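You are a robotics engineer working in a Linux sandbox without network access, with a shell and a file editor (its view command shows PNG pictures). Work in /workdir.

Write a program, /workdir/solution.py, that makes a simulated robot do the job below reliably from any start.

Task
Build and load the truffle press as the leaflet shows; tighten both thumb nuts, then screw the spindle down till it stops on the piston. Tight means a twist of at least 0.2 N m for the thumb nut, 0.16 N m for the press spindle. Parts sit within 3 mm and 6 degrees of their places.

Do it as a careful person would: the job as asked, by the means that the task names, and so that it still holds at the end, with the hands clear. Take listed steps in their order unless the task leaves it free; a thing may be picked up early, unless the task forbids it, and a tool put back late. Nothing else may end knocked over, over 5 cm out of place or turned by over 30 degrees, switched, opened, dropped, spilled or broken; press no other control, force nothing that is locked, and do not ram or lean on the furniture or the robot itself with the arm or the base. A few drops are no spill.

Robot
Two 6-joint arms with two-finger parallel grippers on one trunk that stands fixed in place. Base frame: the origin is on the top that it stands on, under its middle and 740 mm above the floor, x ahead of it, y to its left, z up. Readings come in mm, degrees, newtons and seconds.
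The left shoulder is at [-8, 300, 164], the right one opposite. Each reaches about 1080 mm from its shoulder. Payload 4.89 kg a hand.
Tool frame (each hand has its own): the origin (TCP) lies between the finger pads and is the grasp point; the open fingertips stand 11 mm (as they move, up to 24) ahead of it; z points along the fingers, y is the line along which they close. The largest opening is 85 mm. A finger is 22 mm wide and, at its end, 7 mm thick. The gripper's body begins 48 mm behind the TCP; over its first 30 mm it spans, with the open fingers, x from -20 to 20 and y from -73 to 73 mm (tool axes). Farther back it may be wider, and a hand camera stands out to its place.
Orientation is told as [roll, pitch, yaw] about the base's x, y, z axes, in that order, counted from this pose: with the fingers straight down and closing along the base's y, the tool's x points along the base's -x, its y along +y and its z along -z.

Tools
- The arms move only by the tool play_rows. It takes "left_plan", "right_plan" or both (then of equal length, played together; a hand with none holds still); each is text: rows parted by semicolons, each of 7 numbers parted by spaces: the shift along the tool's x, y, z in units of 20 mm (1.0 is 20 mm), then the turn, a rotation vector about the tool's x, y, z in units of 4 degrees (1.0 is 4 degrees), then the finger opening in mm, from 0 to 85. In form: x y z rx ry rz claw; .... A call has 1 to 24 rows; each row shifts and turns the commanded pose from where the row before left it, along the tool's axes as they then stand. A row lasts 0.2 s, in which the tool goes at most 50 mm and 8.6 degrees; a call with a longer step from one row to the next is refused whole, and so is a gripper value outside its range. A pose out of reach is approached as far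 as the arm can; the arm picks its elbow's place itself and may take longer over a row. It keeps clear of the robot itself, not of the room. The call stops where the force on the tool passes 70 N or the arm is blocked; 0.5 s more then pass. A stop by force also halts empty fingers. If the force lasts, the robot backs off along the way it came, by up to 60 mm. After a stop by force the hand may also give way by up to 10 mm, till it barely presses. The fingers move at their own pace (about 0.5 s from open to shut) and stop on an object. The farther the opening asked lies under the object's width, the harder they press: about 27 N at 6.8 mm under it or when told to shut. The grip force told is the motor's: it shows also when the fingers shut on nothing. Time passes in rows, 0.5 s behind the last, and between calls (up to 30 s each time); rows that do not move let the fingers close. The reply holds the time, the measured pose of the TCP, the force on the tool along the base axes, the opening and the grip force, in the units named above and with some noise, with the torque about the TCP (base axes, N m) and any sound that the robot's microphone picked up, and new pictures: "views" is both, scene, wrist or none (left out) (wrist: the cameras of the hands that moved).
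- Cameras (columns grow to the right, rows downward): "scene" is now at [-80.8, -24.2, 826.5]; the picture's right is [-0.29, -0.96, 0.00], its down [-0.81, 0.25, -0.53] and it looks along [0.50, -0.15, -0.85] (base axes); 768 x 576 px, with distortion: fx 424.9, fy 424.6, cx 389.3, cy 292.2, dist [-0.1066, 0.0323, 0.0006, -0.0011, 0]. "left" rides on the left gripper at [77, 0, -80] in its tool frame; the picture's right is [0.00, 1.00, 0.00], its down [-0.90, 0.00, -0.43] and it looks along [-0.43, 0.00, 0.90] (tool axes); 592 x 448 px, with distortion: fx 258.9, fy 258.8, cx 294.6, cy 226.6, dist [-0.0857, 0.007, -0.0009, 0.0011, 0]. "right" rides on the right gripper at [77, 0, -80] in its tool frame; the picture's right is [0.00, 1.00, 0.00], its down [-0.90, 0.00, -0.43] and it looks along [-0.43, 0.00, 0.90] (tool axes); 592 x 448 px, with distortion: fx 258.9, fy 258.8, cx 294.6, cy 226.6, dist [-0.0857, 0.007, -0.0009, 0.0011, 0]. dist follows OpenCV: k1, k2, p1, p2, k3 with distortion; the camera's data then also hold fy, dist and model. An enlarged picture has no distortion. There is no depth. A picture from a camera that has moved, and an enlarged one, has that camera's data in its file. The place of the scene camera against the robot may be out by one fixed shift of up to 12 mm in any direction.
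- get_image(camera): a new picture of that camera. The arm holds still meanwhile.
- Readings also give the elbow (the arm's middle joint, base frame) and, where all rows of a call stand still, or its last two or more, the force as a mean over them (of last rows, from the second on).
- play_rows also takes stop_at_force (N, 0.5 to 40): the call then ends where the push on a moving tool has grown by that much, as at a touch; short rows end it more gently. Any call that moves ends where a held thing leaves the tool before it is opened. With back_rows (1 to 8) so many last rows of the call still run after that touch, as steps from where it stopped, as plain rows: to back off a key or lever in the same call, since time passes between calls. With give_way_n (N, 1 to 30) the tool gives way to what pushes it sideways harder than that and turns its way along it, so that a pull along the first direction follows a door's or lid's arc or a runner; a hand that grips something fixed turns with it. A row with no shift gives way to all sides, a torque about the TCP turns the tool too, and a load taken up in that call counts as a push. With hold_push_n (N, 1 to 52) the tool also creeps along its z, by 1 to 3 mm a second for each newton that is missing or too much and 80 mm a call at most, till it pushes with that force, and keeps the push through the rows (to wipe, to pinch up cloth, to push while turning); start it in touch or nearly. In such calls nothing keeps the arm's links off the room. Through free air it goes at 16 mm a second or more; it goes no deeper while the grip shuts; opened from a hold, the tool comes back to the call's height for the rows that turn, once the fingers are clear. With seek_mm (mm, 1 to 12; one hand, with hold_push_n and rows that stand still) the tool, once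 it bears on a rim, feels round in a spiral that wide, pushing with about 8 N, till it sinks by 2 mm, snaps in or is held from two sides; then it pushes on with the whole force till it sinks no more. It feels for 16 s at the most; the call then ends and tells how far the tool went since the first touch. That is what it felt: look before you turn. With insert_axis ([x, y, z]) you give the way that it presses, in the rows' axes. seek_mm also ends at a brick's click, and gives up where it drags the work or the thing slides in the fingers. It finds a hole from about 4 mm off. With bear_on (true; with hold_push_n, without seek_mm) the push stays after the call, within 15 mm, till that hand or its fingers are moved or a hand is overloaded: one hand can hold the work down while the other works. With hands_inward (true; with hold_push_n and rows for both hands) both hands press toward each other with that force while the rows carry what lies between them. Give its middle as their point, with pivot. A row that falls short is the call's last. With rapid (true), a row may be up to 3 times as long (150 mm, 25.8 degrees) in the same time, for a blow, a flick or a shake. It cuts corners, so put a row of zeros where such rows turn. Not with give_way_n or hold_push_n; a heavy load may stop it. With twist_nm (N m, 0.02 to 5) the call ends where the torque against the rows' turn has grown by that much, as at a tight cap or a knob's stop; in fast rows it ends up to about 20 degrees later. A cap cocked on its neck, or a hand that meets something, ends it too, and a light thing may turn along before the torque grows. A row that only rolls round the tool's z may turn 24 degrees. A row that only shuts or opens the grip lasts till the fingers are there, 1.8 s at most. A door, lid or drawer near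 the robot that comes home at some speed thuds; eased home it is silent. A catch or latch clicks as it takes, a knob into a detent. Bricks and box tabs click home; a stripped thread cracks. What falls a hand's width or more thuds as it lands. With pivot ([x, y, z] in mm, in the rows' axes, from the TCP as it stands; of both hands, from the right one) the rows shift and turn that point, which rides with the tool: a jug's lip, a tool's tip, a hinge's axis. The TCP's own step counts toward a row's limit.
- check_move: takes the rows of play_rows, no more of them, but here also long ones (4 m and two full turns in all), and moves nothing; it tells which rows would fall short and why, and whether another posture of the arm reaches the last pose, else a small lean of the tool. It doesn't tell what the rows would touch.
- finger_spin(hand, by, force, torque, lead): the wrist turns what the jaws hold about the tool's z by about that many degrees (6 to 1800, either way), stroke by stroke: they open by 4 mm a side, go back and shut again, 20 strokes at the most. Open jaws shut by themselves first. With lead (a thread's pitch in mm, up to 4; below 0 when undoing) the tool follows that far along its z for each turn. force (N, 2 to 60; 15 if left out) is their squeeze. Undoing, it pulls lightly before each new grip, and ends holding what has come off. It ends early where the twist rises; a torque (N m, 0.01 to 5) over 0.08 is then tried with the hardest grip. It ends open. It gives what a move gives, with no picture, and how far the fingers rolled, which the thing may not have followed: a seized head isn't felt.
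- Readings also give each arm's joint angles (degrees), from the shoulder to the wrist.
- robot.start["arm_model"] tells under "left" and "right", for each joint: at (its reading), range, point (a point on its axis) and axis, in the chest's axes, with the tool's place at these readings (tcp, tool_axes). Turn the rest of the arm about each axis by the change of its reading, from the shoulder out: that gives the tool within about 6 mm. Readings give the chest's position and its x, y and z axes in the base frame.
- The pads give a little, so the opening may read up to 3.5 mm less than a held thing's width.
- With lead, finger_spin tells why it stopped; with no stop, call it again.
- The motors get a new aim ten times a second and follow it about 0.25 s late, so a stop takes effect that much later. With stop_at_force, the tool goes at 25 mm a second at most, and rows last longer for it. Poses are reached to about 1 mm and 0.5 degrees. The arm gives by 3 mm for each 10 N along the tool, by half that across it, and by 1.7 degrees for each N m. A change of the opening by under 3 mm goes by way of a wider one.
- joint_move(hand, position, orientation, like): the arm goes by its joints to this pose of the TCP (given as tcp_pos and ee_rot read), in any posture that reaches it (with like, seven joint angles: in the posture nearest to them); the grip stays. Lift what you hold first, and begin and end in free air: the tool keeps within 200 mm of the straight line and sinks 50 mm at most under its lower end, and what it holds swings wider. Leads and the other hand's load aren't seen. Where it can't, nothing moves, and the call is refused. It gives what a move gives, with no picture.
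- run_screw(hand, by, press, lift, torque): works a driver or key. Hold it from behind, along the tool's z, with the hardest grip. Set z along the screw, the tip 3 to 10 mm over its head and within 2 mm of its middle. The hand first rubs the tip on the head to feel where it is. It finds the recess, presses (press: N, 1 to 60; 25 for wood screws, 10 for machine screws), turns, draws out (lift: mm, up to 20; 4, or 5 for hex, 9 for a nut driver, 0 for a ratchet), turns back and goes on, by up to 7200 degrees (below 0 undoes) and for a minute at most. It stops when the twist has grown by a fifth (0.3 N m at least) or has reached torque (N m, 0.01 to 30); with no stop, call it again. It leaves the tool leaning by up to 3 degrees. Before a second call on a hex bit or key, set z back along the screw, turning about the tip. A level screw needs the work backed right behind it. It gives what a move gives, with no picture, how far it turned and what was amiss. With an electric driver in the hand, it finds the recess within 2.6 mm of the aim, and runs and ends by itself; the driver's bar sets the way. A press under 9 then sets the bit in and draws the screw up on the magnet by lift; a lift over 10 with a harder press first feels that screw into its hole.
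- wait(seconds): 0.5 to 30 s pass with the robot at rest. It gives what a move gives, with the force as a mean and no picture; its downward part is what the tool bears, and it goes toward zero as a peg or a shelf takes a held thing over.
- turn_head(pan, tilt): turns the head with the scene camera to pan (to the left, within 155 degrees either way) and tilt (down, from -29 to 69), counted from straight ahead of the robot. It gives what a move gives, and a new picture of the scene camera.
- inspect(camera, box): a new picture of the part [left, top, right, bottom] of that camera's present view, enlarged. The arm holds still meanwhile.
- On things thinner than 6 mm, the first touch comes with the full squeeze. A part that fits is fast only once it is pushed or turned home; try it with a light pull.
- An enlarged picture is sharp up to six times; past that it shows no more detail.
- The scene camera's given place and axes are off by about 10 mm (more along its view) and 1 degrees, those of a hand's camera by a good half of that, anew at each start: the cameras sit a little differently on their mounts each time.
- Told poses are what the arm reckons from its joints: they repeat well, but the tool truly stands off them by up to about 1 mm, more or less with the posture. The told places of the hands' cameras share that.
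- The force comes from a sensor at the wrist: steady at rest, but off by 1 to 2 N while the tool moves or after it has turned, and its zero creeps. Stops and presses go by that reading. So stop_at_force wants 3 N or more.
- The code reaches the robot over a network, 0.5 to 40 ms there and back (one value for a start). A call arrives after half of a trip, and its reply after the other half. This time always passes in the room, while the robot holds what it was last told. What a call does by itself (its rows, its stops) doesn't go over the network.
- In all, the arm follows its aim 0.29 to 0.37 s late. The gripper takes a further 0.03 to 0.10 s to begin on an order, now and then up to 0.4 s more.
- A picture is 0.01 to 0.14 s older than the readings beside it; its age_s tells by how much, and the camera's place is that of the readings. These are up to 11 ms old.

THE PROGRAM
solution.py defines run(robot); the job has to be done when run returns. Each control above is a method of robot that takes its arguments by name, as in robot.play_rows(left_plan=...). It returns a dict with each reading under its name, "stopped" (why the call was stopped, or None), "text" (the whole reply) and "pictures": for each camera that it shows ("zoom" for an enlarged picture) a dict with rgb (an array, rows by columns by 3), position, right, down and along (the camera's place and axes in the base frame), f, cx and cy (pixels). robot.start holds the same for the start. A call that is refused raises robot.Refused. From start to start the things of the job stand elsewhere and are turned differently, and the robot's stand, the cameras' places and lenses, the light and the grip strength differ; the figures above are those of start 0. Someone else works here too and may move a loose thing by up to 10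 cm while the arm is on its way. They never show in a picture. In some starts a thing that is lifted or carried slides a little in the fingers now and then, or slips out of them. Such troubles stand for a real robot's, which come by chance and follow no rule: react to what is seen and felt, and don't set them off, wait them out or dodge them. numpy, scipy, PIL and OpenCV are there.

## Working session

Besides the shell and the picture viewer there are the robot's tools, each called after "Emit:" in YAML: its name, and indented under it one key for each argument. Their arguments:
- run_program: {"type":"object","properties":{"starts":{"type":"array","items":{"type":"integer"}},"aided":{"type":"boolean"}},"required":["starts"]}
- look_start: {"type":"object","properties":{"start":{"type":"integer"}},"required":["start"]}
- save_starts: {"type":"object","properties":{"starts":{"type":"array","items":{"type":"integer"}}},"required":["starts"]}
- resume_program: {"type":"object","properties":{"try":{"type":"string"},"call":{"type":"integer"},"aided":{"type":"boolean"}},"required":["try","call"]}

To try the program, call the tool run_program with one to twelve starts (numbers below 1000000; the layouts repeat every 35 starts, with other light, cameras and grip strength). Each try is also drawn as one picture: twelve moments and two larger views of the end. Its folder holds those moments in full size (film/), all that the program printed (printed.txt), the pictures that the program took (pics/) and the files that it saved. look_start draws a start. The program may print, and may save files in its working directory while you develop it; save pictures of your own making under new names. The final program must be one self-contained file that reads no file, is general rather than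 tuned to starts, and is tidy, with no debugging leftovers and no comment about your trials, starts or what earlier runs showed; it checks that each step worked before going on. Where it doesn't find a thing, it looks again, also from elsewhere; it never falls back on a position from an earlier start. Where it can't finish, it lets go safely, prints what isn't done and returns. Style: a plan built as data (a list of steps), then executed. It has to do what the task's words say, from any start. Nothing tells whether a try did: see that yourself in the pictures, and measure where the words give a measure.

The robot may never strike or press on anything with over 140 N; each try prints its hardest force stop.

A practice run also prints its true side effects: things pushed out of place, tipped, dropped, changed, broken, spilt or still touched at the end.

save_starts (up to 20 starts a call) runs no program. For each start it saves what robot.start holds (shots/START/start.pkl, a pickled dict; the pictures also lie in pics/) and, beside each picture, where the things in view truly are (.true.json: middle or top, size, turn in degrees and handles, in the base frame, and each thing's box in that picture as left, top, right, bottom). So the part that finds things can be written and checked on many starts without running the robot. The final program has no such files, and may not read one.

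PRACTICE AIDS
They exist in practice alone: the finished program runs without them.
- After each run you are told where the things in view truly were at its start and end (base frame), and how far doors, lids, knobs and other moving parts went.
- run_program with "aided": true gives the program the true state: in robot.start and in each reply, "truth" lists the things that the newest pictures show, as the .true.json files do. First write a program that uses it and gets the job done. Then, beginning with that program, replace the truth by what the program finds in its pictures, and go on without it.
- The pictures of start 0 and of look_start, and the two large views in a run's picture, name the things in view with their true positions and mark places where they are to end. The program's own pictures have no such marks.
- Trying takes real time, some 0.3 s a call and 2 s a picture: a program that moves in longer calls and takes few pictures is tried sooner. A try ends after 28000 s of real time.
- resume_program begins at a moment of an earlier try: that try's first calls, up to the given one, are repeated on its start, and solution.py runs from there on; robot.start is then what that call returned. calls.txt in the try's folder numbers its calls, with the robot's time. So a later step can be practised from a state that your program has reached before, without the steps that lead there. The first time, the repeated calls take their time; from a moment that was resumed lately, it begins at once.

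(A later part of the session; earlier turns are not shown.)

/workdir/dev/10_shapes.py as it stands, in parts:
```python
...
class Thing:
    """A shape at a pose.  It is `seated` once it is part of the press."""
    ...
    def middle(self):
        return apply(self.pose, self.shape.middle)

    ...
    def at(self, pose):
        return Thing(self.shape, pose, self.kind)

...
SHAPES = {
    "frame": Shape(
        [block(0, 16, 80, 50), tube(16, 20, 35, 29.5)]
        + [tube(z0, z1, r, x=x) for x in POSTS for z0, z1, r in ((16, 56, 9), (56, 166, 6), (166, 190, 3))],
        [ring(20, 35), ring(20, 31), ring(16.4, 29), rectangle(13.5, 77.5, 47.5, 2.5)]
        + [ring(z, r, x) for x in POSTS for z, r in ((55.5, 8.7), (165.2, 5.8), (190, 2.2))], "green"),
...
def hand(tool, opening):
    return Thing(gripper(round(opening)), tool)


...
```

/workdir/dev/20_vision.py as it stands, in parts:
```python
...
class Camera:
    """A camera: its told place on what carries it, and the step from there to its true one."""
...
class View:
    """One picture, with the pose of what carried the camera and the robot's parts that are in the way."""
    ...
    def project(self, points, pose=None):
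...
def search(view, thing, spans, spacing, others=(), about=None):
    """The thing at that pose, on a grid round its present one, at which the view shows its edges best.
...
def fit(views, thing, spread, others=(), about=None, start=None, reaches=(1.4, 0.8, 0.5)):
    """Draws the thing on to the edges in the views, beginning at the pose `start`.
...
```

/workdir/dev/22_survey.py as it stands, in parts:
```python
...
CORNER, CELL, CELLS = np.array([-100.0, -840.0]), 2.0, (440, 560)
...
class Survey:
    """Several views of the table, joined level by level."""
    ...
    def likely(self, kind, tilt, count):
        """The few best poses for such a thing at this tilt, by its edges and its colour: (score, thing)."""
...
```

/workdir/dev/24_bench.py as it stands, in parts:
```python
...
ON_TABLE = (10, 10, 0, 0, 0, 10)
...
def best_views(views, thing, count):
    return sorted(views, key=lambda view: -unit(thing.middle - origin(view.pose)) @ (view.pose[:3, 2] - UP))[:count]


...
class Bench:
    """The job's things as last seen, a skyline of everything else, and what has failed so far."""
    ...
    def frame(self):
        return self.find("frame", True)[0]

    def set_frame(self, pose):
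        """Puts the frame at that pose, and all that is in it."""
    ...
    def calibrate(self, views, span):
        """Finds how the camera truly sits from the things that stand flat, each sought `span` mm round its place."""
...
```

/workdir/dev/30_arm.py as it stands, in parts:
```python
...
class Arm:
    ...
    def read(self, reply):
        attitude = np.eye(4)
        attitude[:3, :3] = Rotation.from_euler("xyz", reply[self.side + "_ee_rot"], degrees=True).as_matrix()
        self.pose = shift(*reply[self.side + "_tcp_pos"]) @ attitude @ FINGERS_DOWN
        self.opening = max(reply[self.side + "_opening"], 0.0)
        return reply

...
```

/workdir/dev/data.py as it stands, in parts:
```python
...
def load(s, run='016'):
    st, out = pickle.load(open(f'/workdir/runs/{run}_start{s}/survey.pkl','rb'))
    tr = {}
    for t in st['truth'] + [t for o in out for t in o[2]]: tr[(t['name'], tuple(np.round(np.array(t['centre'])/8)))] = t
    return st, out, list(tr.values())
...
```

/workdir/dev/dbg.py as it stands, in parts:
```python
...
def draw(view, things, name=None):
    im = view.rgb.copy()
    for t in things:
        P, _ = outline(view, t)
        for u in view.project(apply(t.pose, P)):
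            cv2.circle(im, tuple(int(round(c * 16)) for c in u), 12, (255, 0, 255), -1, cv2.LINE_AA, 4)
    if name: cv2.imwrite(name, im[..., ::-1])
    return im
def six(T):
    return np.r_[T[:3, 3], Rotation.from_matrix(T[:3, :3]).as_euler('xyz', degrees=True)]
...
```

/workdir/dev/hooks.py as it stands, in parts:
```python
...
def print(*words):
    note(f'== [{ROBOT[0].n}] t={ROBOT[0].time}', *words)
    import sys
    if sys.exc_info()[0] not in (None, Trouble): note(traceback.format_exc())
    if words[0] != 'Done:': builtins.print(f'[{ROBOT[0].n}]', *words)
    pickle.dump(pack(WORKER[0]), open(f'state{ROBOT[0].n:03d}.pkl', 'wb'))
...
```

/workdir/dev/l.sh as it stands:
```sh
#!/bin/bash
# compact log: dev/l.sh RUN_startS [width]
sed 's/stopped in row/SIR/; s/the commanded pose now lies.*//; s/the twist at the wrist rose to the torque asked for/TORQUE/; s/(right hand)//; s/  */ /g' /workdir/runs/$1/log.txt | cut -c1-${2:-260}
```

Emit:
run_program:
  starts: [5,6,8,11,12,13]
  aided: true

```text
start 5: the program ran to its end; ended at 1217 s after 364 calls; force stops 0; side effects: none; picture: runs/026_start5/film.png
truly, at the start (base frame, mm): press frame middle [475.0, -293.0, 95.0], turned -5.0 degrees; catch cup middle [201.0, -238.0, 13.0], turned -29.0 degrees; die holder middle [352.0, -67.0, 9.0], turned -17.0 degrees; brass die middle [165.0, -89.0, 8.0], turned -26.0 degrees; press barrel middle [320.0, -176.0, 40.0], turned 134.0 degrees; chilled paste roll middle [532.0, 56.0, 29.0], turned 27.0 degrees; press piston middle [543.0, -474.0, 12.0], turned 97.0 degrees; press crossbar middle [378.0, -494.0, 7.0], turned 114.0 degrees; thumb nut middle [267.0, -336.0, 8.0], turned 35.0 degrees; thumb nut middle [193.0, -333.0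, 8.0], turned -64.0 degrees; press spindle middle [467.0, -462.0, 16.0], turned -81.0 degrees; fountain auger middle [450.0, 35.0, 88.0], turned -90.0 degrees; gift box lid middle [430.0, -735.0, 30.0], turned -90.0 degrees; auger holder middle [450.0, 35.0, 30.0], turned -90.0 degrees; medium fountain tier middle [325.0, 45.0, 15.0], turned -90.0 degrees; fountain tower middle [428.0, 135.0, 70.0], turned -90.0 degrees
truly, at the end (base frame, mm): press frame middle [475.0, -293.0, 95.0], turned -6.0 degrees; catch cup middle [474.0, -294.0, 29.0], turned 125.0 degrees; die holder middle [475.0, -293.0, 65.0], turned -6.0 degrees; brass die middle [475.0, -294.0, 68.0], turned -180.0 degrees; press barrel middle [476.0, -294.0, 104.0], turned 130.0 degrees; chilled paste roll middle [475.0, -295.0, 105.0], turned -177.0 degrees; press piston middle [475.0, -294.0, 146.0], turned 151.0 degrees; press crossbar middle [476.0, -293.0, 173.0], turned 174.0 degrees; thumb nut middle [527.0, -298.0, 188.0], turned 107.0 degrees; thumb nut middle [423.0, -288.0, 188.0], turned 142.0 degrees; press spindle middle [476.0, -293.0, 205.0], turned 165.0 degrees; fountain base middle [353.0, 270.0, 41.0], turned -90.0 degrees; leaflet middle [683.0, -213.0, 133.0], turned -90.0 degrees; fountain tower middle [428.0, 135.0, 70.0], turned -90.0 degrees; spindle holder middle [460.0, -425.0, 20.0], turned -90.0 degrees; leaflet middle [689.0, 270.0, 133.0], turned -90.0 degrees
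cpu 74 steps 16

start 6: the program ran to its end; ended at 1155 s after 361 calls; force stops 0; side effects: none; picture: runs/026_start6/film.png
truly, at the start (base frame, mm): press frame middle [390.0, -255.0, 95.0], turned -90.0 degrees; catch cup middle [159.0, -265.0, 13.0], turned 92.0 degrees; die holder middle [371.0, -92.0, 9.0], turned 37.0 degrees; brass die middle [250.0, -45.0, 8.0], turned -180.0 degrees; press barrel middle [510.0, -176.0, 40.0], turned 82.0 degrees; chilled paste roll middle [527.0, -338.0, 29.0], turned -27.0 degrees; press piston middle [544.0, -478.0, 12.0], turned -100.0 degrees; press crossbar middle [393.0, -443.0, 7.0], turned 95.0 degrees; thumb nut middle [283.0, -349.0, 8.0], turned -53.0 degrees; thumb nut middle [273.0, -290.0, 8.0], turned 71.0 degrees; press spindle middle [246.0, -488.0, 16.0], turned 11.0 degrees; fountain auger middle [450.0, 35.0, 88.0], turned -90.0 degrees; auger holder middle [450.0, 35.0, 30.0], turned -90.0 degrees; fountain tower middle [428.0, 135.0, 70.0], turned -90.0 degrees; small white board middle [523.0, -70.0, 2.0], turned -90.0 degrees; gift box lid middle [430.0, -735.0, 30.0], turned -90.0 degrees
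truly, at the end (base frame, mm): press frame middle [389.0, -255.0, 95.0], turned -89.0 degrees; catch cup middle [389.0, -253.0, 29.0], turned -148.0 degrees; die holder middle [390.0, -255.0, 65.0], turned 91.0 degrees; brass die middle [390.0, -254.0, 68.0], turned -59.0 degrees; press barrel middle [390.0, -255.0, 104.0], turned 132.0 degrees; chilled paste roll middle [388.0, -255.0, 105.0], turned 60.0 degrees; press piston middle [390.0, -254.0, 146.0], turned -130.0 degrees; press crossbar middle [390.0, -254.0, 173.0], turned -89.0 degrees; thumb nut middle [389.0, -307.0, 188.0], turned 153.0 degrees; thumb nut middle [388.0, -203.0, 188.0], turned -158.0 degrees; press spindle middle [390.0, -254.0, 205.0], turned 179.0 degrees; fountain base middle [353.0, 270.0, 41.0], turned -90.0 degrees; fountain tower middle [428.0, 135.0, 70.0], turned -90.0 degrees; leaflet middle [689.0, 270.0, 133.0], turned -90.0 degrees; spindle holder middle [460.0, -425.0, 20.0], turned -90.0 degrees; small fountain tier middle [265.0, 150.0, 13.0], turned -90.0 degrees
cpu 77 steps 16

start 8: the program ran to its end; ended at 960 s after 302 calls; force stops 0; side effects: none; picture: runs/026_start8/film.png
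truly, at the start (base frame, mm): press frame middle [390.0, -255.0, 95.0], turned -90.0 degrees; catch cup middle [160.0, -229.0, 13.0], turned 117.0 degrees; die holder middle [362.0, -85.0, 9.0], turned -3.0 degrees; brass die middle [163.0, -130.0, 8.0], turned 152.0 degrees; press barrel middle [295.0, -189.0, 40.0], turned -101.0 degrees; chilled paste roll middle [518.0, -11.0, 31.0], turned -23.0 degrees; press piston middle [273.0, -263.0, 12.0], turned -114.0 degrees; press crossbar middle [502.0, -206.0, 7.0], turned 93.0 degrees; thumb nut middle [357.0, -390.0, 8.0], turned 130.0 degrees; thumb nut middle [234.0, -438.0, 8.0], turned -145.0 degrees; press spindle middle [550.0, -446.0, 16.0], turned 25.0 degrees; fountain auger middle [450.0, 35.0, 88.0], turned -90.0 degrees; auger holder middle [450.0, 35.0, 30.0], turned -90.0 degrees; fountain tower middle [428.0, 135.0, 70.0], turned -90.0 degrees; small white board middle [527.0, -64.0, 2.0], turned -88.0 degrees; spindle holder middle [460.0, -425.0, 20.0], turned -90.0 degrees
truly, at the end (base frame, mm): press frame middle [389.0, -255.0, 95.0], turned -90.0 degrees; catch cup middle [388.0, -255.0, 29.0], turned 97.0 degrees; die holder middle [389.0, -255.0, 65.0], turned 90.0 degrees; press barrel middle [390.0, -256.0, 104.0], turned -13.0 degrees; chilled paste roll middle [390.0, -256.0, 105.0], turned -35.0 degrees; press piston middle [389.0, -255.0, 146.0], turned -23.0 degrees; press crossbar middle [389.0, -256.0, 173.0], turned -90.0 degrees; thumb nut middle [388.0, -307.0, 188.0], turned -78.0 degrees; thumb nut middle [389.0, -203.0, 188.0], turned 29.0 degrees; press spindle middle [389.0, -256.0, 205.0], turned 154.0 degrees; fountain base middle [353.0, 270.0, 41.0], turned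 -90.0 degrees; fountain tower middle [428.0, 135.0, 70.0], turned -90.0 degrees; leaflet middle [689.0, 270.0, 133.0], turned -90.0 degrees; spindle holder middle [460.0, -425.0, 20.0], turned -90.0 degrees; small fountain tier middle [265.0, 150.0, 13.0], turned -90.0 degrees; fountain auger middle [450.0, 35.0, 88.0], turned -90.0 degrees
cpu 67 steps 16

start 11: the program ran to its end; ended at 1708 s after 668 calls; force stops 0; side effects: none; picture: runs/026_start11/film.png
truly, at the start (base frame, mm): press frame middle [390.0, -205.0, 95.0], turned -90.0 degrees; catch cup middle [306.0, -340.0, 13.0], turned 8.0 degrees; die holder middle [395.0, -17.0, 9.0], turned 1.0 degrees; brass die middle [279.0, -10.0, 8.0], turned -90.0 degrees; press barrel middle [512.0, -165.0, 40.0], turned 126.0 degrees; chilled paste roll middle [522.0, -30.0, 33.0], turned -112.0 degrees; press piston middle [137.0, -87.0, 12.0], turned -159.0 degrees; press crossbar middle [234.0, -139.0, 7.0], turned -49.0 degrees; thumb nut middle [219.0, -293.0, 8.0], turned -143.0 degrees; thumb nut middle [292.0, -452.0, 8.0], turned 178.0 degrees; press spindle middle [507.0, -276.0, 16.0], turned -36.0 degrees; fountain auger middle [450.0, 85.0, 88.0], turned -90.0 degrees; auger holder middle [450.0, 85.0, 30.0], turned -90.0 degrees; small white board middle [523.0, -65.0, 2.0], turned -99.0 degrees; leaflet middle [687.0, -129.0, 133.0], turned -91.0 degrees; fountain tower middle [428.0, 185.0, 70.0], turned -90.0 degrees
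truly, at the end (base frame, mm): press frame middle [390.0, -205.0, 95.0], turned -90.0 degrees; catch cup middle [388.0, -209.0, 32.0], turned -148.0 degrees; die holder middle [395.0, -17.0, 9.0], turned 1.0 degrees; brass die middle [279.0, -10.0, 8.0], turned -90.0 degrees; press barrel middle [512.0, -165.0, 40.0], turned 126.0 degrees; chilled paste roll middle [522.0, -30.0, 33.0], turned -112.0 degrees; press piston middle [137.0, -87.0, 12.0], turned -159.0 degrees; press crossbar middle [234.0, -139.0, 7.0], turned -49.0 degrees; thumb nut middle [219.0, -293.0, 8.0], turned -143.0 degrees; thumb nut middle [292.0, -452.0, 8.0], turned 178.0 degrees; press spindle middle [507.0, -276.0, 16.0], turned -36.0 degrees; fountain base middle [353.0, 320.0, 41.0], turned -90.0 degrees; fountain tower middle [428.0, 185.0, 70.0], turned -90.0 degrees; small fountain tier middle [265.0, 200.0, 13.0], turned -90.0 degrees; leaflet middle [689.0, 320.0, 133.0], turned -90.0 degrees; fountain auger middle [450.0, 85.0, 88.0], turned -90.0 degrees
[59] Trouble: the cup is not where it should be
[136] Trouble: the cup has slid too far in the fingers
[216] Trouble: the cup does not sit right
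[276] Trouble: the holder is not to be seen
[334] Trouble: the holder is not where it should be
[392] Trouble: the holder is not where it should be
[447] Trouble: the holder is not to be seen
[502] Trouble: the holder is not to be seen
[557] Trouble: the holder is not to be seen
[611] Trouble: the holder is not to be seen
[666] Trouble: the holder is not to be seen
[666] Giving up, as the holder is not to be seen. Not done: die holder over the posts; die in its holder; barrel on the die; paste roll in the barrel; piston on the roll; crossbar on the posts; first thumb nut on its stud; first thumb nut tight; second thumb nut on its stud; second thumb nut tight; spindle in the crossbar; spindle down on the piston
cpu 862 steps 4

start 12: the program ran to its end; ended at 1024 s after 321 calls; force stops 0; side effects: none; picture: runs/026_start12/film.png
truly, at the start (base frame, mm): press frame middle [390.0, -455.0, 95.0], turned -90.0 degrees; catch cup middle [237.0, -423.0, 13.0], turned 0.0 degrees; die holder middle [156.0, -246.0, 9.0], turned -108.0 degrees; brass die middle [250.0, -526.0, 8.0], turned 99.0 degrees; press barrel middle [366.0, -289.0, 40.0], turned -22.0 degrees; chilled paste roll middle [550.0, -326.0, 33.0], turned -65.0 degrees; press piston middle [141.0, -665.0, 12.0], turned -133.0 degrees; press crossbar middle [259.0, -640.0, 7.0], turned 73.0 degrees; thumb nut middle [337.0, -575.0, 8.0], turned 150.0 degrees; thumb nut middle [549.0, -598.0, 8.0], turned 9.0 degrees; press spindle middle [503.0, -468.0, 16.0], turned 160.0 degrees; fountain auger middle [450.0, -165.0, 88.0], turned -90.0 degrees; fountain tower middle [428.0, -65.0, 70.0], turned -90.0 degrees; auger holder middle [450.0, -165.0, 30.0], turned -90.0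 degrees; medium fountain tier middle [325.0, -155.0, 15.0], turned -90.0 degrees; fountain base middle [353.0, 70.0, 41.0], turned -90.0 degrees
truly, at the end (base frame, mm): press frame middle [389.0, -455.0, 95.0], turned -90.0 degrees; catch cup middle [390.0, -455.0, 29.0], turned 154.0 degrees; die holder middle [390.0, -455.0, 65.0], turned -90.0 degrees; brass die middle [390.0, -454.0, 68.0], turned 19.0 degrees; press barrel middle [389.0, -455.0, 104.0], turned 66.0 degrees; chilled paste roll middle [388.0, -455.0, 105.0], turned 26.0 degrees; press piston middle [390.0, -455.0, 146.0], turned -82.0 degrees; press crossbar middle [390.0, -456.0, 173.0], turned 90.0 degrees; thumb nut middle [389.0, -507.0, 188.0], turned -71.0 degrees; thumb nut middle [389.0, -403.0, 188.0], turned -149.0 degrees; press spindle middle [390.0, -456.0, 205.0], turned 84.0 degrees; spindle holder middle [460.0, -625.0, 20.0], turned -90.0 degrees; fountain auger middle [450.0, -165.0, 88.0], turned -90.0 degrees; leaflet middle [699.0, -476.0, 133.0], turned -89.0 degrees; small white board middle [521.0, -320.0, 2.0], turned -92.0 degrees
cpu 67 steps 16

start 13: the program ran to its end; ended at 3293 s after 2465 calls; force stops 0; side effects: none; picture: runs/026_start13/film.png
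truly, at the start (base frame, mm): press frame middle [350.0, -285.0, 95.0], turned -171.0 degrees; catch cup middle [494.0, 57.0, 13.0], turned 90.0 degrees; die holder middle [263.0, -101.0, 9.0], turned -43.0 degrees; brass die middle [52.0, -103.0, 8.0], turned -14.0 degrees; press barrel middle [496.0, -168.0, 40.0], turned -71.0 degrees; chilled paste roll middle [505.0, -94.0, 33.0], turned 16.0 degrees; press piston middle [289.0, -407.0, 12.0], turned -54.0 degrees; press crossbar middle [183.0, -256.0, 7.0], turned -90.0 degrees; thumb nut middle [482.0, -274.0, 8.0], turned 74.0 degrees; thumb nut middle [152.0, -368.0, 8.0], turned -164.0 degrees; press spindle middle [257.0, -510.0, 16.0], turned 53.0 degrees; fountain auger middle [400.0, 35.0, 88.0], turned -90.0 degrees; auger holder middle [400.0, 35.0, 30.0], turned -90.0 degrees; small white board middle [473.0, -70.0, 2.0], turned -90.0 degrees; gift box lid middle [380.0, -735.0, 30.0], turned -90.0 degrees; fountain tower middle [378.0, 135.0, 70.0], turned -90.0 degrees
truly, at the end (base frame, mm): press frame middle [349.0, -285.0, 95.0], turned -171.0 degrees; catch cup middle [349.0, -285.0, 29.0], turned 92.0 degrees; die holder middle [350.0, -285.0, 65.0], turned -171.0 degrees; press barrel middle [350.0, -284.0, 104.0], turned -114.0 degrees; chilled paste roll middle [351.0, -285.0, 105.0], turned 18.0 degrees; press piston middle [350.0, -284.0, 146.0], turned 94.0 degrees; press crossbar middle [350.0, -285.0, 173.0], turned -171.0 degrees; thumb nut middle [298.0, -293.0, 188.0], turned -157.0 degrees; thumb nut middle [152.0, -368.0, 8.0], turned -164.0 degrees; press spindle middle [300.0, -111.0, 16.0], turned -127.0 degrees; fountain base middle [303.0, 270.0, 41.0], turned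 -90.0 degrees; leaflet middle [639.0, 270.0, 133.0], turned -90.0 degrees; fountain tower middle [378.0, 135.0, 70.0], turned -90.0 degrees; gift box lid middle [380.0, -735.0, 30.0], turned -90.0 degrees; small fountain tier middle [215.0, 150.0, 13.0], turned -90.0 degrees; fountain auger middle [400.0, 35.0, 88.0], turned -90.0 degrees
[537] Trouble: the nut can't be gripped as it must be
[674] Trouble: something is under the spindle
[828] Trouble: the spindle is not where it should be
[1137] Trouble: the nut can't be gripped as it must be
[1492] Trouble: the nut can't be gripped as it must be
[1850] Trouble: the nut can't be gripped as it must be
[2157] Trouble: the nut can't be gripped as it must be
[2463] Trouble: the nut can't be gripped as it must be
[2463] Giving up, as the nut can't be gripped as it must be. Not done: second thumb nut on its stud; second thumb nut tight; spindle in the crossbar; spindle down on the piston
cpu 733 steps 12
```

```bash
cd /workdir
dev/l.sh 026_start11 230 | grep -E "FIT|SURVEY|==|SIR" | head -70
```

```text
== [3] t=4.0 Done: left hand out of the way
 SURVEY[34] 10 views 36s cam [ 0.44 4.97 -4.75 -0.9 -0.29 -0.31] frame [ 389 -210 95]; cup [ 307 -337 13]; nut [ 544 -596 13] t96; spindle [ 306 -338 48] t180
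 SURVEY[53] 16 views 40s cam [ 0.44 4.97 -4.75 -0.9 -0.29 -0.31] frame [ 389 -210 95]; roll [520 -32 29] t5; cup [ 308 -336 13] t180; nut [ 647 -592 13] t91; nut [ 625 -593 12] t93; spindle [ 308 -336 48] t180
== [53] t=106.2 Done: parts found
== [53] t=106.2 Done: frame within reach
 FIT[56] cup s0.39 d[-5.17 -4.59 -0. 0. 0. 0. ] at [ 303.09 -331.54 26. 180. 0. 0. ] err [-2.8 8.46 0. ] true tilt 0 yaw 8.0
 FIT[56] cup s0.88 d[ -3.86 -4.39 11.45 12.18 -10.49 0. ] at [ 304.4 -331.74 14.55 -167.69 10.41 1.13] err [ -3.84 10.99 -10.96] true tilt 0 yaw 8.0
 FIT[59] cup s0.31 d[ 8.27 12.32 0. -0. 0. 0. ] at [ 312.3 -343.63 10.47 -167.69 10.41 1.13] err [ 4.06 -0.9 -15.04] true tilt 0 yaw 8.0
 FIT[59] cup s0.28 d[ 4.7 5.01 -4.63 -15.85 -8.02 0. ] at [ 309.77 -337.52 17.1 176.6 18.39 1.77] err [-0.19 1.58 -8.25] true tilt 0 yaw 8.0
== [59] t=174.6 Trouble: the cup is not where it should be
 SURVEY[92] 10 views 27s cam [ 0.44 4.97 -4.75 -0.9 -0.29 -0.31] frame [ 389 -210 95]; cup [ 306 -337 13]; roll [517 -33 32] t3; spindle [ 500 -275 19] t80
 SURVEY[111] 16 views 38s cam [ 0.44 4.97 -4.75 -0.9 -0.29 -0.31] frame [ 389 -209 95]; cup [ 306 -337 13]; roll [521 -31 30] t2; nut [ 648 -597 13] t91; nut [ 615 -640 13] t86; spindle [ 308 -336 48] t180
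 FIT[115] cup s0.40 d[3.09 4.84 0. 0. 0. 0. ] at [ 309.19 -332.09 0. 0. 0. 0. ] err [3.3 7.91 0. ] true tilt 0 yaw 8.0
 FIT[115] cup s0.49 d[ 2.9 5.34 -1.41 6.06 -1.22 0. ] at [ 309. -331.59 -1.41 6.06 -1.22 -0.06] err [ 2.84 7.04 -1.49] true tilt 0 yaw 8.0
 [122] 329.8 play_r11 {'stop_at_force': 4} [374.5 -388.4 25.4] [0.0 40.1 10.0] F[-0.2 0.0 -0.6] M[0.01 -0.02 0.0] o55.9 g26.0 SIR 8 : TOUCH; 
 FIT[128] cup s0.41 d[-6.11 7.94 0. 0. 0. 0. ] at [ 376.74 -382.5 0. 0. 0. -80. ] err [1.76 5.39 0. ] true tilt 0 yaw 87.0
 FIT[128] cup s0.43 d[-4.29 11.21 -4.4 13.52 6.28 0. ] at [ 380.27 -383.73 -4.4 13.57 6.22 -79.26] err [ 2.55 2.25 -4.85] true tilt 0 yaw 87.0
 FIT[135] cup inhand s0.44 d[ 2.74 0.69 9.27 -0.66 7.53 0. ] at [ 391.56 -215.85 198.42 0.46 7.43 119.22] err [ 3.78 -8.23 0.3 ] true tilt 0 yaw -72.0
 FIT[135] cup inhand s0.50 d[ 0.84 1.46 12.11 -0.21 5.69 0. ] at [ 389.69 -213.59 195.47 0.01 5.59 119.19] err [ 2.03 -6.39 -2.6 ] true tilt 0 yaw -72.0
 FIT[136] frame s0.41 d[4.35 4.84 0. 0. 0. 4.24] at [ 384.55 -205.08 0. 0. 0. 93.46] err [-5.45 -0.08 -0. ] true tilt 0 yaw -90.0
== [136] t=354.7 Trouble: the cup has slid too far in the fingers
 [139] 366.8 play_r24 [380.4 -388.9 119.4] [-0.2 -6.0 180.0] F[-3.6 -0.1 2.0] M[0.01 -0.47 -0.08] o0.0 g20.3 heard: thud | SIR 24 : the held thing left the tool; the commanded pose is now the measured one
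 SURVEY[177] 10 views 30s cam [ 0.44 4.97 -4.75 -0.9 -0.29 -0.31] frame [ 386 -206 95]; cup [ 376 -376 13]; nut [ 222 -291 8]; roll [517 -34 31] t4; spindle [ 500 -276 16] t79; nut [ 546 -596 13] t95
 SURVEY[196] 16 views 39s cam [ 0.44 4.97 -4.75 -0.9 -0.29 -0.31] frame [ 391 -208 95]; cup [ 376 -376 13]; roll [521 -31 29] t3; nut [ 647 -596 13] t92; nut [ 546 -595 12] t94
 FIT[199] cup s0.39 d[-4.51 1.56 0. 0. 0. 0. ] at [ 371.29 -374.68 0. 0. 0. 0. ] err [-5.6 4.32 0. ] true tilt 0 yaw -4.0
 FIT[199] cup s0.58 d[-2.01 1.41 -4.77 2.63 4.14 0. ] at [ 373.79 -374.83 -4.77 2.64 4.13 0.1 ] err [-2.16 3.58 -4.83] true tilt 0 yaw -4.0
 FIT[206] cup inhand s0.42 d[ 1.93 1.33 1.48 -0.89 4.06 -0. ] at [ 395.61 -207.71 205.55 0.9 4.16 -143.77] err [ 3.64 0.83 -6.5 ] true tilt 4 yaw -148.0
 FIT[206] cup inhand s0.41 d[ 1.95 1.33 1.46 -0.88 4.08 -0. ] at [ 395.62 -207.69 205.57 0.89 4.18 -143.77] err [ 3.65 0.84 -6.48] true tilt 4 yaw -148.0
 FIT[207] frame s0.41 d[-1.24 -0.68 0. 0. 0. 2.61] at [ 391.76 -209.43 0. 0. 0. 88.76] err [ 1.76 -4.43 0. ] true tilt 0 yaw -90.0
 FIT[216] cup s0.60 d[-3.37 0.28 -4.16 0.8 0.42 0. ] at [ 391.4 -212.8 11.84 0.8 0.42 88.77] err [ 3.59 -3.6 -7.16] true tilt 6 yaw -148.0
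 FIT[216] cup s0.95 d[ -7.02 6.35 -11.88 3.54 4.88 0. ] at [ 385.26 -216.31 4.12 3.55 4.88 88.91] err [ -1.92 -6.12 -14.96] true tilt 6 yaw -148.0
== [216] t=550.4 Trouble: the cup does not sit right
 SURVEY[250] 10 views 33s cam [ 0.44 4.97 -4.75 -0.9 -0.29 -0.31] frame [ 392 -209 95]; nut [ 222 -291 8]; roll [517 -34 31] t4; spindle [ 500 -275 19] t81
 SURVEY[269] 16 views 42s cam [ 0.44 4.97 -4.75 -0.9 -0.29 -0.31] frame [ 392 -209 95]; roll [519 -30 30] t5; nut [ 625 -593 12] t93; nut [ 648 -595 12] t91
 FIT[272] cup s0.66 d[ 2.29 2.17 -4.88 0.48 -0.08 -0. ] at [ 389.97 -206.36 11.12 0.48 -0.08 86.29] err [ 2.08 2.73 -7.88] true tilt 6 yaw -148.0
== [272] t=695.5 Done: catch cup in the ring
 FIT[276] holder s0.23 d[-2.72 3.85 -4.9 1.59 -1.76 -0. ] at [ 387.98 -211.25 51.1 1.59 -1.76 86.27] err [ -6.79 -194.54 51.09] true tilt 0 yaw 1.0
 FIT[276] holder s0.29 d[ -4.53 3.73 -14.56 -8.46 -10.27 0. ] at [ 387.98 -213.07 41.44 -8.55 -10.24 87.06] err [ -8.44 -197.58 41.2 ] true tilt 0 yaw 1.0
== [276] t=703.0 Trouble: the holder is not to be seen
 SURVEY[308] 10 views 27s cam [ 0.44 4.97 -4.75 -0.9 -0.29 -0.31] frame [ 392 -209 95]; nut [ 223 -291 8]; roll [518 -33 30] t3; spindle [ 500 -276 19] t80; nut [ 546 -596 14] t96
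 SURVEY[327] 16 views 36s cam [ 0.44 4.97 -4.75 -0.9 -0.29 -0.31] frame [ 392 -208 95]; roll [519 -30 30] t4; nut [ 625 -594 11] t93; nut [ 648 -594 11] t91
 FIT[330] holder s0.25 d[ 1.99 1.9 -0.84 -0.24 1.2 0. ] at [ 390. -205.97 55.16 -0.24 1.2 85.81] err [ -5.02 -188.78 55.16] true tilt 0 yaw 1.0
 FIT[330] holder s0.34 d[ -1.55 5.49 -12.39 -2.29 10.62 0. ] at [ 386.16 -209.24 43.61 -2.31 10.61 85.6 ] err [ -9.07 -190.56 43.45] true tilt 0 yaw 1.0
 FIT[334] holder s0.26 d[11.08 1.21 -0. -0. -0. -8.08] at [ 385.79 -198.3 41.52 -3.8 10.18 77.39] err [ -9.44 -179.62 41.36] true tilt 0 yaw 1.0
 FIT[334] holder s0.24 d[ 1.89 3. -2.43 4.79 -0.34 -0.44] at [ 383.38 -207.63 40.76 2.4 10.27 85.16] err [ -11.11 -189.06 40.61] true tilt 0 yaw 1.0
== [334] t=862.2 Trouble: the holder is not where it should be
 SURVEY[367] 10 views 25s cam [ 0.44 4.97 -4.75 -0.9 -0.29 -0.31] frame [ 389 -209 95]; roll [517 -33 31] t3; spindle [ 501 -276 19] t81
 SURVEY[386] 16 views 33s cam [ 0.44 4.97 -4.75 -0.9 -0.29 -0.31] frame [ 389 -209 95]; roll [519 -30 30] t5; nut [ 648 -592 11] t92; nut [ 546 -636 16] t77
 FIT[389] holder s0.26 d[ 2.72 1.46 -6.56 -1.33 2.97 0. ] at [ 387.36 -206.19 49.44 -1.33 2.97 89.33] err [ -7.85 -188.72 49.43] true tilt 0 yaw 1.0
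 FIT[389] holder s0.35 d[ 0.8 -0.07 -14.9 1.55 7.59 0. ] at [ 388.86 -208.13 41.1 1.55 7.59 89.46] err [ -5.88 -189.94 41.02] true tilt 0 yaw 1.0
 FIT[392] holder s0.30 d[11.21 -2.11 0. 0. -0. 5.25] at [ 391.08 -197.04 39.57 2.25 7.41 94.75] err [ -3.67 -178.86 39.48] true tilt 0 yaw 1.0
 FIT[392] holder s0.32 d[ 5.62 -8.35 -4.31 -13.61 -9.06 0.31] at [ 397.14 -203.23 35.87 -12.02 -1.38 90.6 ] err [ 0.27 -186.46 35.67] true tilt 0 yaw 1.0
== [392] t=1014.3 Trouble: the holder is not where it should be
 SURVEY[424] 10 views 23s cam [ 0.44 4.97 -4.75 -0.9 -0.29 -0.31] frame [ 389 -209 95]; nut [ 223 -291 8]; roll [517 -34 31] t5; spindle [ 501 -276 20] t80; nut [ 580 -675 13] t95
 SURVEY[443] 16 views 36s cam [ 0.44 4.97 -4.75 -0.9 -0.29 -0.31] frame [ 388 -209 95]; roll [518 -31 32] t3; nut [ 647 -593 13] t91; nut [ 545 -596 11] t94
 FIT[447] holder s0.24 d[-1.55 -3.18 -5.17 0.54 -1.18 0. ] at [ 391.57 -210.95 50.83 0.54 -1.18 88.41] err [ -3.35 -194.13 50.83] true tilt 0 yaw 1.0
 FIT[447] holder s0.24 d[ 1.3 -1.54 -13.47 -0.6 -6.13 0. ] at [ 390.01 -208.05 42.53 -0.61 -6.13 88.45] err [ -5.11 -192.01 42.48] true tilt 0 yaw 1.0
== [447] t=1153.7 Trouble: the holder is not to be seen
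 SURVEY[480] 10 views 28s cam [ 0.44 4.97 -4.75 -0.9 -0.29 -0.31] frame [ 388 -209 95]; roll [517 -34 31] t4; spindle [ 501 -276 19] t80
 SURVEY[499] 16 views 36s cam [ 0.44 4.97 -4.75 -0.9 -0.29 -0.31] frame [ 388 -210 95]; roll [519 -31 30] t4; nut [ 647 -593 12] t91; nut [ 625 -593 12] t94
 FIT[502] holder s0.22 d[ 3.51 -3.82 -3.46 1.05 1.49 -0. ] at [ 392.05 -206.14 52.54 1.05 1.49 88. ] err [ -2.77 -188.91 52.54] true tilt 0 yaw 1.0
 FIT[502] holder s0.29 d[ 4.29 -0.14 -15.09 7.97 -8.56 -0. ] at [ 388.4 -205.23 40.91 8.03 -8.53 87.39] err [ -5.4 -189.61 40.72] true tilt 0 yaw 1.0
== [502] t=1297.4 Trouble: the holder is not to be seen
 SURVEY[535] 10 views 26s cam [ 0.44 4.97 -4.75 -0.9 -0.29 -0.31] frame [ 388 -209 95]; roll [517 -34 30] t4; spindle [ 499 -276 17] t78
 SURVEY[554] 16 views 37s cam [ 0.44 4.97 -4.75 -0.9 -0.29 -0.31] frame [ 388 -209 95]; roll [519 -30 30] t5; nut [ 648 -595 11] t91; nut [ 546 -626 16] t77
 FIT[557] holder s0.26 d[-3.63 1.98 -5.6 0.05 0.29 0. ] at [ 385.61 -212.93 50.4 0.05 0.29 87.81] err [ -9.38 -195.89 50.4 ] true tilt 0 yaw 1.0
 FIT[557] holder s0.28 d[ -1.21 1.59 -14.51 -9.08 -10.17 0. ] at [ 386.1 -210.53 41.49 -9.18 -10.12 88.62] err [ -10.37 -195.05 41.24] true tilt 0 yaw 1.0
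== [557] t=1434.3 Trouble: the holder is not to be seen
 SURVEY[589] 10 views 24s cam [ 0.44 4.97 -4.75 -0.9 -0.29 -0.31] frame [ 388 -209 95]; roll [517 -33 32] t3; spindle [ 499 -276 16] t78
 SURVEY[608] 16 views 27s cam [ 0.44 4.97 -4.75 -0.9 -0.29 -0.31] frame [ 388 -209 95]; roll [519 -31 30] t4; nut [ 582 -597 13] t82; nut [ 648 -594 12] t91
```

View /workdir/runs/026_start11/film.png

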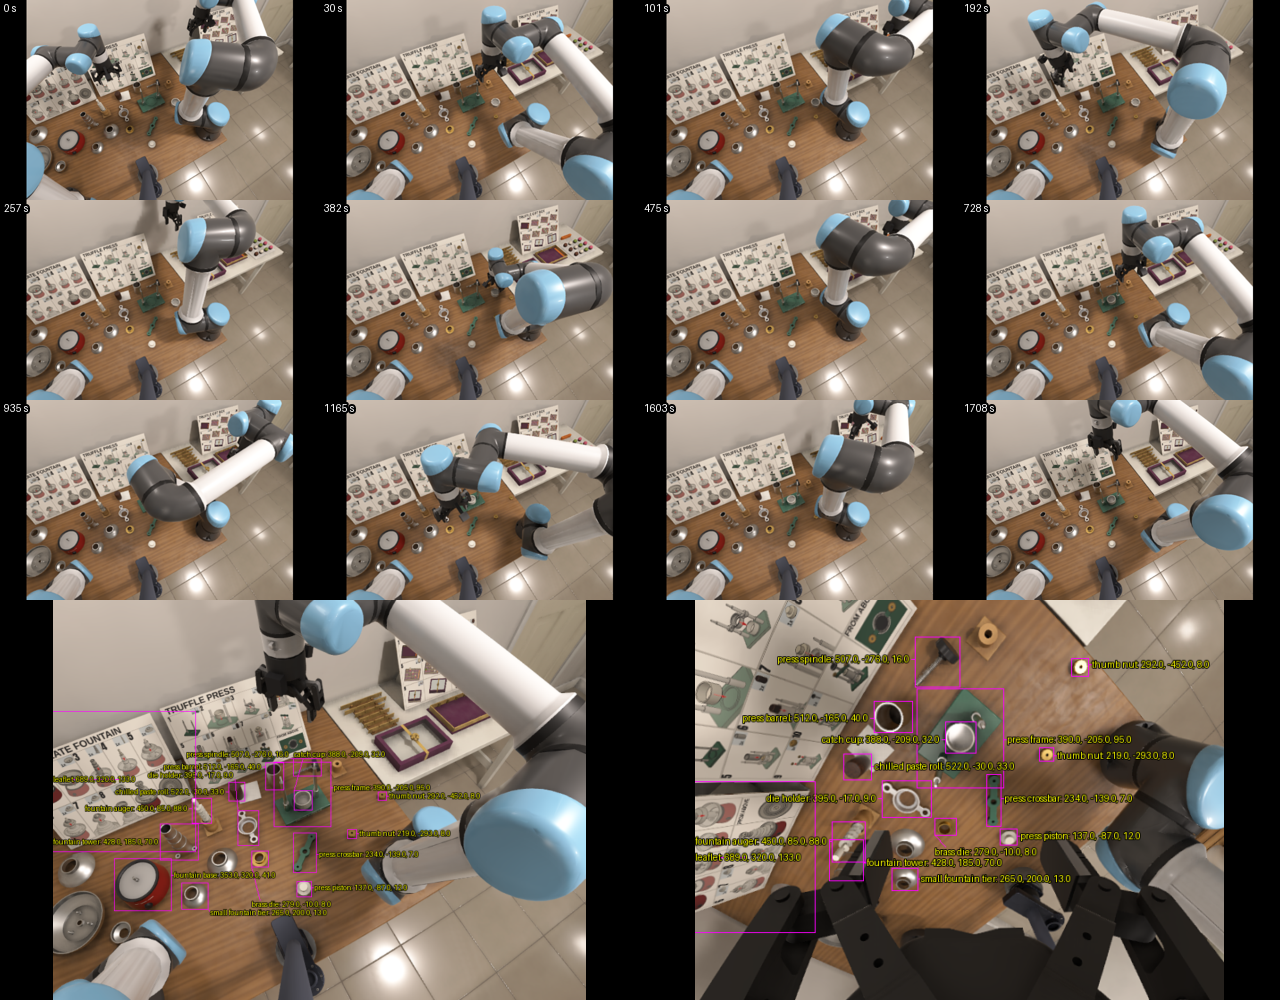

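```bash
cd /workdir; cat /tmp/data.py; cat /tmp/core.py; cat dev/dbg.py | head -90; ls runs/026_start11 | head -50 | tr '\n' ' '; for s in 5 6 8 12 13; do grep -m1 SURVEY runs/026_start$s/log.txt | cut -c1-100; done
```

```text
exec(open('/tmp/core.py').read())
def load(s, run='016'):
    st, out = pickle.load(open(f'/workdir/runs/{run}_start{s}/survey.pkl','rb'))
    tr = {}
    for t in st['truth'] + [t for o in out for t in o[2]]: tr[(t['name'], tuple(np.round(np.array(t['centre'])/8)))] = t
    return st, out, list(tr.values())
KIND = {v: k for k, v in TRUE.items()}
def views_of(s, run='016'):
    st, out, tr = load(s, run)
    T = shift(*st['right_tcp_pos']); T[:3, :3] = Rotation.from_euler('xyz', st['right_ee_rot'], degrees=True).as_matrix()
    cam = Camera(st['pictures']['right'], T @ FINGERS_DOWN)
    return cam, [View(o[0], cam, o[1], [hand(o[1], 85)]) for o in out], tr
STARTS = [0, 1, 2, 3, 5, 8, 9, 10, 13, 15]
import glob, pickle
for f in sorted(glob.glob('/workdir/dev/[0-9]*.py')): exec(compile(open(f).read(), f, 'exec'))
exec(open('/workdir/dev/dbg.py').read())
# ---- development only
import pickle, time, os, traceback, base64, zlib
np.set_printoptions(precision=2, suppress=True, linewidth=170)
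LOG = []
def note(*words):
    LOG.append(' '.join(str(w) for w in words))
    with open('log.txt', 'a') as f: f.write(LOG[-1] + '\n')
class Logged:
    def __init__(s, robot, n=0):
        s._r = robot; s.start = robot.start; s.Refused = robot.Refused; s.n = n; s.truth = []; s.time = 0
    def __getattr__(s, name):
        def call(**kw):
            r = getattr(s._r, name)(**kw); s.n += 1; s.truth = r.get('truth') or s.truth
            if 'right_tcp_pos' in r:
                s.time = r['time']; s.last = r
                h = 'left' if 'left_plan' in kw else 'right'
                extra = [l for l in r['text'].split('\n') if not l.startswith(('left_', 'right_', 'time', 'chest', 'head', 'right joints', 'left joints'))]
                extra = ' | '.join(extra).replace('the force on the tool changed by as much as was asked', 'TOUCH')
                opts = {k: (np.round(v, 2).tolist() if isinstance(v, list) else v) for k, v in kw.items() if not k.endswith('_plan') and k != 'hand'}
                n = kw.get(h + '_plan', '').count(';') + 1
                note(f"  [{s.n}] {r['time']} {name[:6]}{n} {opts or ''} {r[h+'_tcp_pos']} {r[h+'_ee_rot']} F{r[h+'_contact_force']} M{r[h+'_moment']} o{r[h+'_opening']} g{r[h+'_grip_force']}".replace(', ', ' '), extra)
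            elif name == 'check_move' and 'short' in r['text']: note(f'  [{s.n}] check', r['text'][:150])
            return r
        return call
def draw(view, things, name=None):
    im = view.rgb.copy()
    for t in things:
        P, _ = outline(view, t)
        for u in view.project(apply(t.pose, P)):
            cv2.circle(im, tuple(int(round(c * 16)) for c in u), 12, (255, 0, 255), -1, cv2.LINE_AA, 4)
    if name: cv2.imwrite(name, im[..., ::-1])
    return im
def six(T):
    return np.r_[T[:3, 3], Rotation.from_matrix(T[:3, :3]).as_euler('xyz', degrees=True)]
TRUE = {'frame': 'press frame', 'cup': 'catch cup', 'holder': 'die holder', 'die': 'brass die', 'barrel': 'press barrel', 'roll': 'chilled paste roll', 'piston': 'press piston',
        'crossbar': 'press crossbar', 'nut': 'thumb nut', 'spindle': 'press spindle', 'stand': 'spindle holder'}
def true_pose(t, kind):
    T = shift(*t['centre']) @ turn(z=t['yaw'])
    if kind == 'spindle': T = T @ turn(x=t['tilt'])
    return T @ shift(*-SHAPES[kind].middle)
calls.txt film film.png fits.pkl log.txt pics printed.txt solution.py state003.pkl state053.pkl state059.pkl state136.pkl state216.pkl state272.pkl state276.pkl state334.pkl state392.pkl state447.pkl state502.pkl state557.pkl state611.pkl state666.pkl survey034.pkl survey053.pkl survey092.pkl survey111.pkl survey177.pkl survey196.pkl survey250.pkl survey269.pkl survey308.pkl survey327.pkl survey367.pkl survey386.pkl survey424.pkl survey443.pkl survey480.pkl survey499.pkl survey535.pkl survey554.pkl survey589.pkl survey608.pkl survey643.pkl survey662.pkl v056_cup.jpg v059_cup.jpg v115_cup.jpg v128_cup.jpg v135_cup.jpg v136_frame.jpg    SURVEY[34] 10 views 21s cam [-1.65 -2.1  -2.57 -0.41  0.89  0.56] frame [ 475 -294   95]; stand [
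   SURVEY[34] 10 views 20s cam [ 3.57 -2.18 -7.97 -0.13 -0.25 -0.2 ] frame [ 390 -254   95]; stand [
   SURVEY[34] 10 views 20s cam [ 2.77  3.35 -0.95 -0.43 -0.16  1.13] frame [ 390 -255   95]; stand [
   SURVEY[34] 10 views 20s cam [ 1.8  -5.86  9.58 -0.52  0.04 -0.2 ] frame [ 390 -455   95]; piston 
   SURVEY[34] 10 views 20s cam [ 1.01 -1.92  4.82 -0.36  0.44 -0.48] frame [ 350 -285   95]; holder 
```

```bash
cd /workdir; cat > /tmp/sv.py <<'E'
exec(open('/tmp/core.py').read())
cv2.setNumThreads(1)
def load_survey(path):
    d = pickle.load(open(path, 'rb')); st = d[-1]
    cam = Camera.__new__(Camera); cam.mount, cam.error, cam.calibrated = st['mount'], st['error'].copy(), st['calibrated']
    return cam, [View(p, cam, T, [hand(T, 85)]) for p, T in d[:-1]], st
def bench_of(st):
    B = Bench()
    for k, T, seated in st['things']: t = Thing(SHAPES[k], T, k); t.seated = seated; B.things.append(t)
    B.heights = np.frombuffer(zlib.decompress(st['heights']), np.float32).reshape(CELLS).copy()
    return B
E
cat > /tmp/t50.py <<'E'
exec(open('/tmp/sv.py').read())
cam, views, st = load_survey('/workdir/runs/026_start11/survey034.pkl')
B = bench_of(st); print('scene frame', six(B.frame.pose))
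B.set_frame(Survey(views).likely("frame", 0, 1)[0][1].pose); print(six(B.frame.pose))
thing = B.frame; span = 14
ims = []
for view in best_views(views, thing, 8):
    s = search(view, thing, (span, span, 0, 0, 0, span / 3), 2.0)
    f = fit([view], thing, ON_TABLE, [], reaches=(2, 1.2, 0.8), start=s.pose)
    print(views.index(view), six(s.pose), six(f.pose), round(f.support, 2), len(f.marks[0].points) if f.marks else 0)
    im = draw(view, [thing.at(f.pose)]); u = view.project(thing.middle[None])[0].astype(int)
    u = np.clip(u, 100, view.size - 100); ims.append(cv2.resize(im[u[1]-100:u[1]+100, u[0]-100:u[0]+100], None, fx=1.8, fy=1.8))
while len(ims) < 8: ims.append(ims[0] * 0)
cv2.imwrite('/tmp/a.png', np.vstack([np.hstack(ims[:4]), np.hstack(ims[4:])])[..., ::-1])
B.calibrate(views, 14); print(cam.error, six(B.frame.pose))
B.calibrate(views, 6); print(cam.error, six(B.frame.pose))
B.calibrate(views, 6); print(cam.error, six(B.frame.pose))
E
python3 /tmp/t50.py
```

```text
scene frame [ 394. -212.    0.    0.    0.   95.]
[ 386. -226.    0.    0.    0.   95.]
5 [ 376.81 -212.75    0.      0.      0.     91.21] [ 375.95 -211.83    0.      0.      0.     90.08] 0.37 499
6 [ 388.76 -211.7     0.      0.      0.     91.23] [ 389.03 -211.15    0.      0.      0.     91.34] 0.17 504
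4 [ 399.42 -218.8     0.      0.      0.     91.23] [ 399.13 -218.68    0.      0.      0.     92.69] 0.41 462
8 [ 383.48 -220.2     0.      0.      0.     92.17] [ 382.62 -219.77    0.      0.      0.     90.78] 0.21 485
3 [ 381.84 -224.36    0.      0.      0.     91.22] [ 382.16 -223.26    0.      0.      0.     92.65] 0.32 457
7 [ 393.1  -215.34    0.      0.      0.     92.17] [ 392.9  -215.45    0.      0.      0.     90.48] 0.29 436
9 [ 386.87 -235.96    0.      0.      0.     97.87] [ 386.94 -235.45    0.      0.      0.     97.69] 0.18 413
2 [ 400.64 -232.75    0.      0.      0.     91.15] [ 401.14 -231.88    0.      0.      0.     89.1 ] 0.27 405
[ 0.76  5.87 -0.29 -0.74 -0.29 -0.21] [ 388.62 -211.56    0.      0.      0.     90.59]
[  0.42   7.79 -13.22  -0.58  -0.31   0.02] [ 389.07 -207.13    0.      0.      0.     88.63]
[ -4.34   9.95 -20.46  -0.3    0.21  -0.48] [ 389.89 -204.53    0.      0.      0.     89.84]
```

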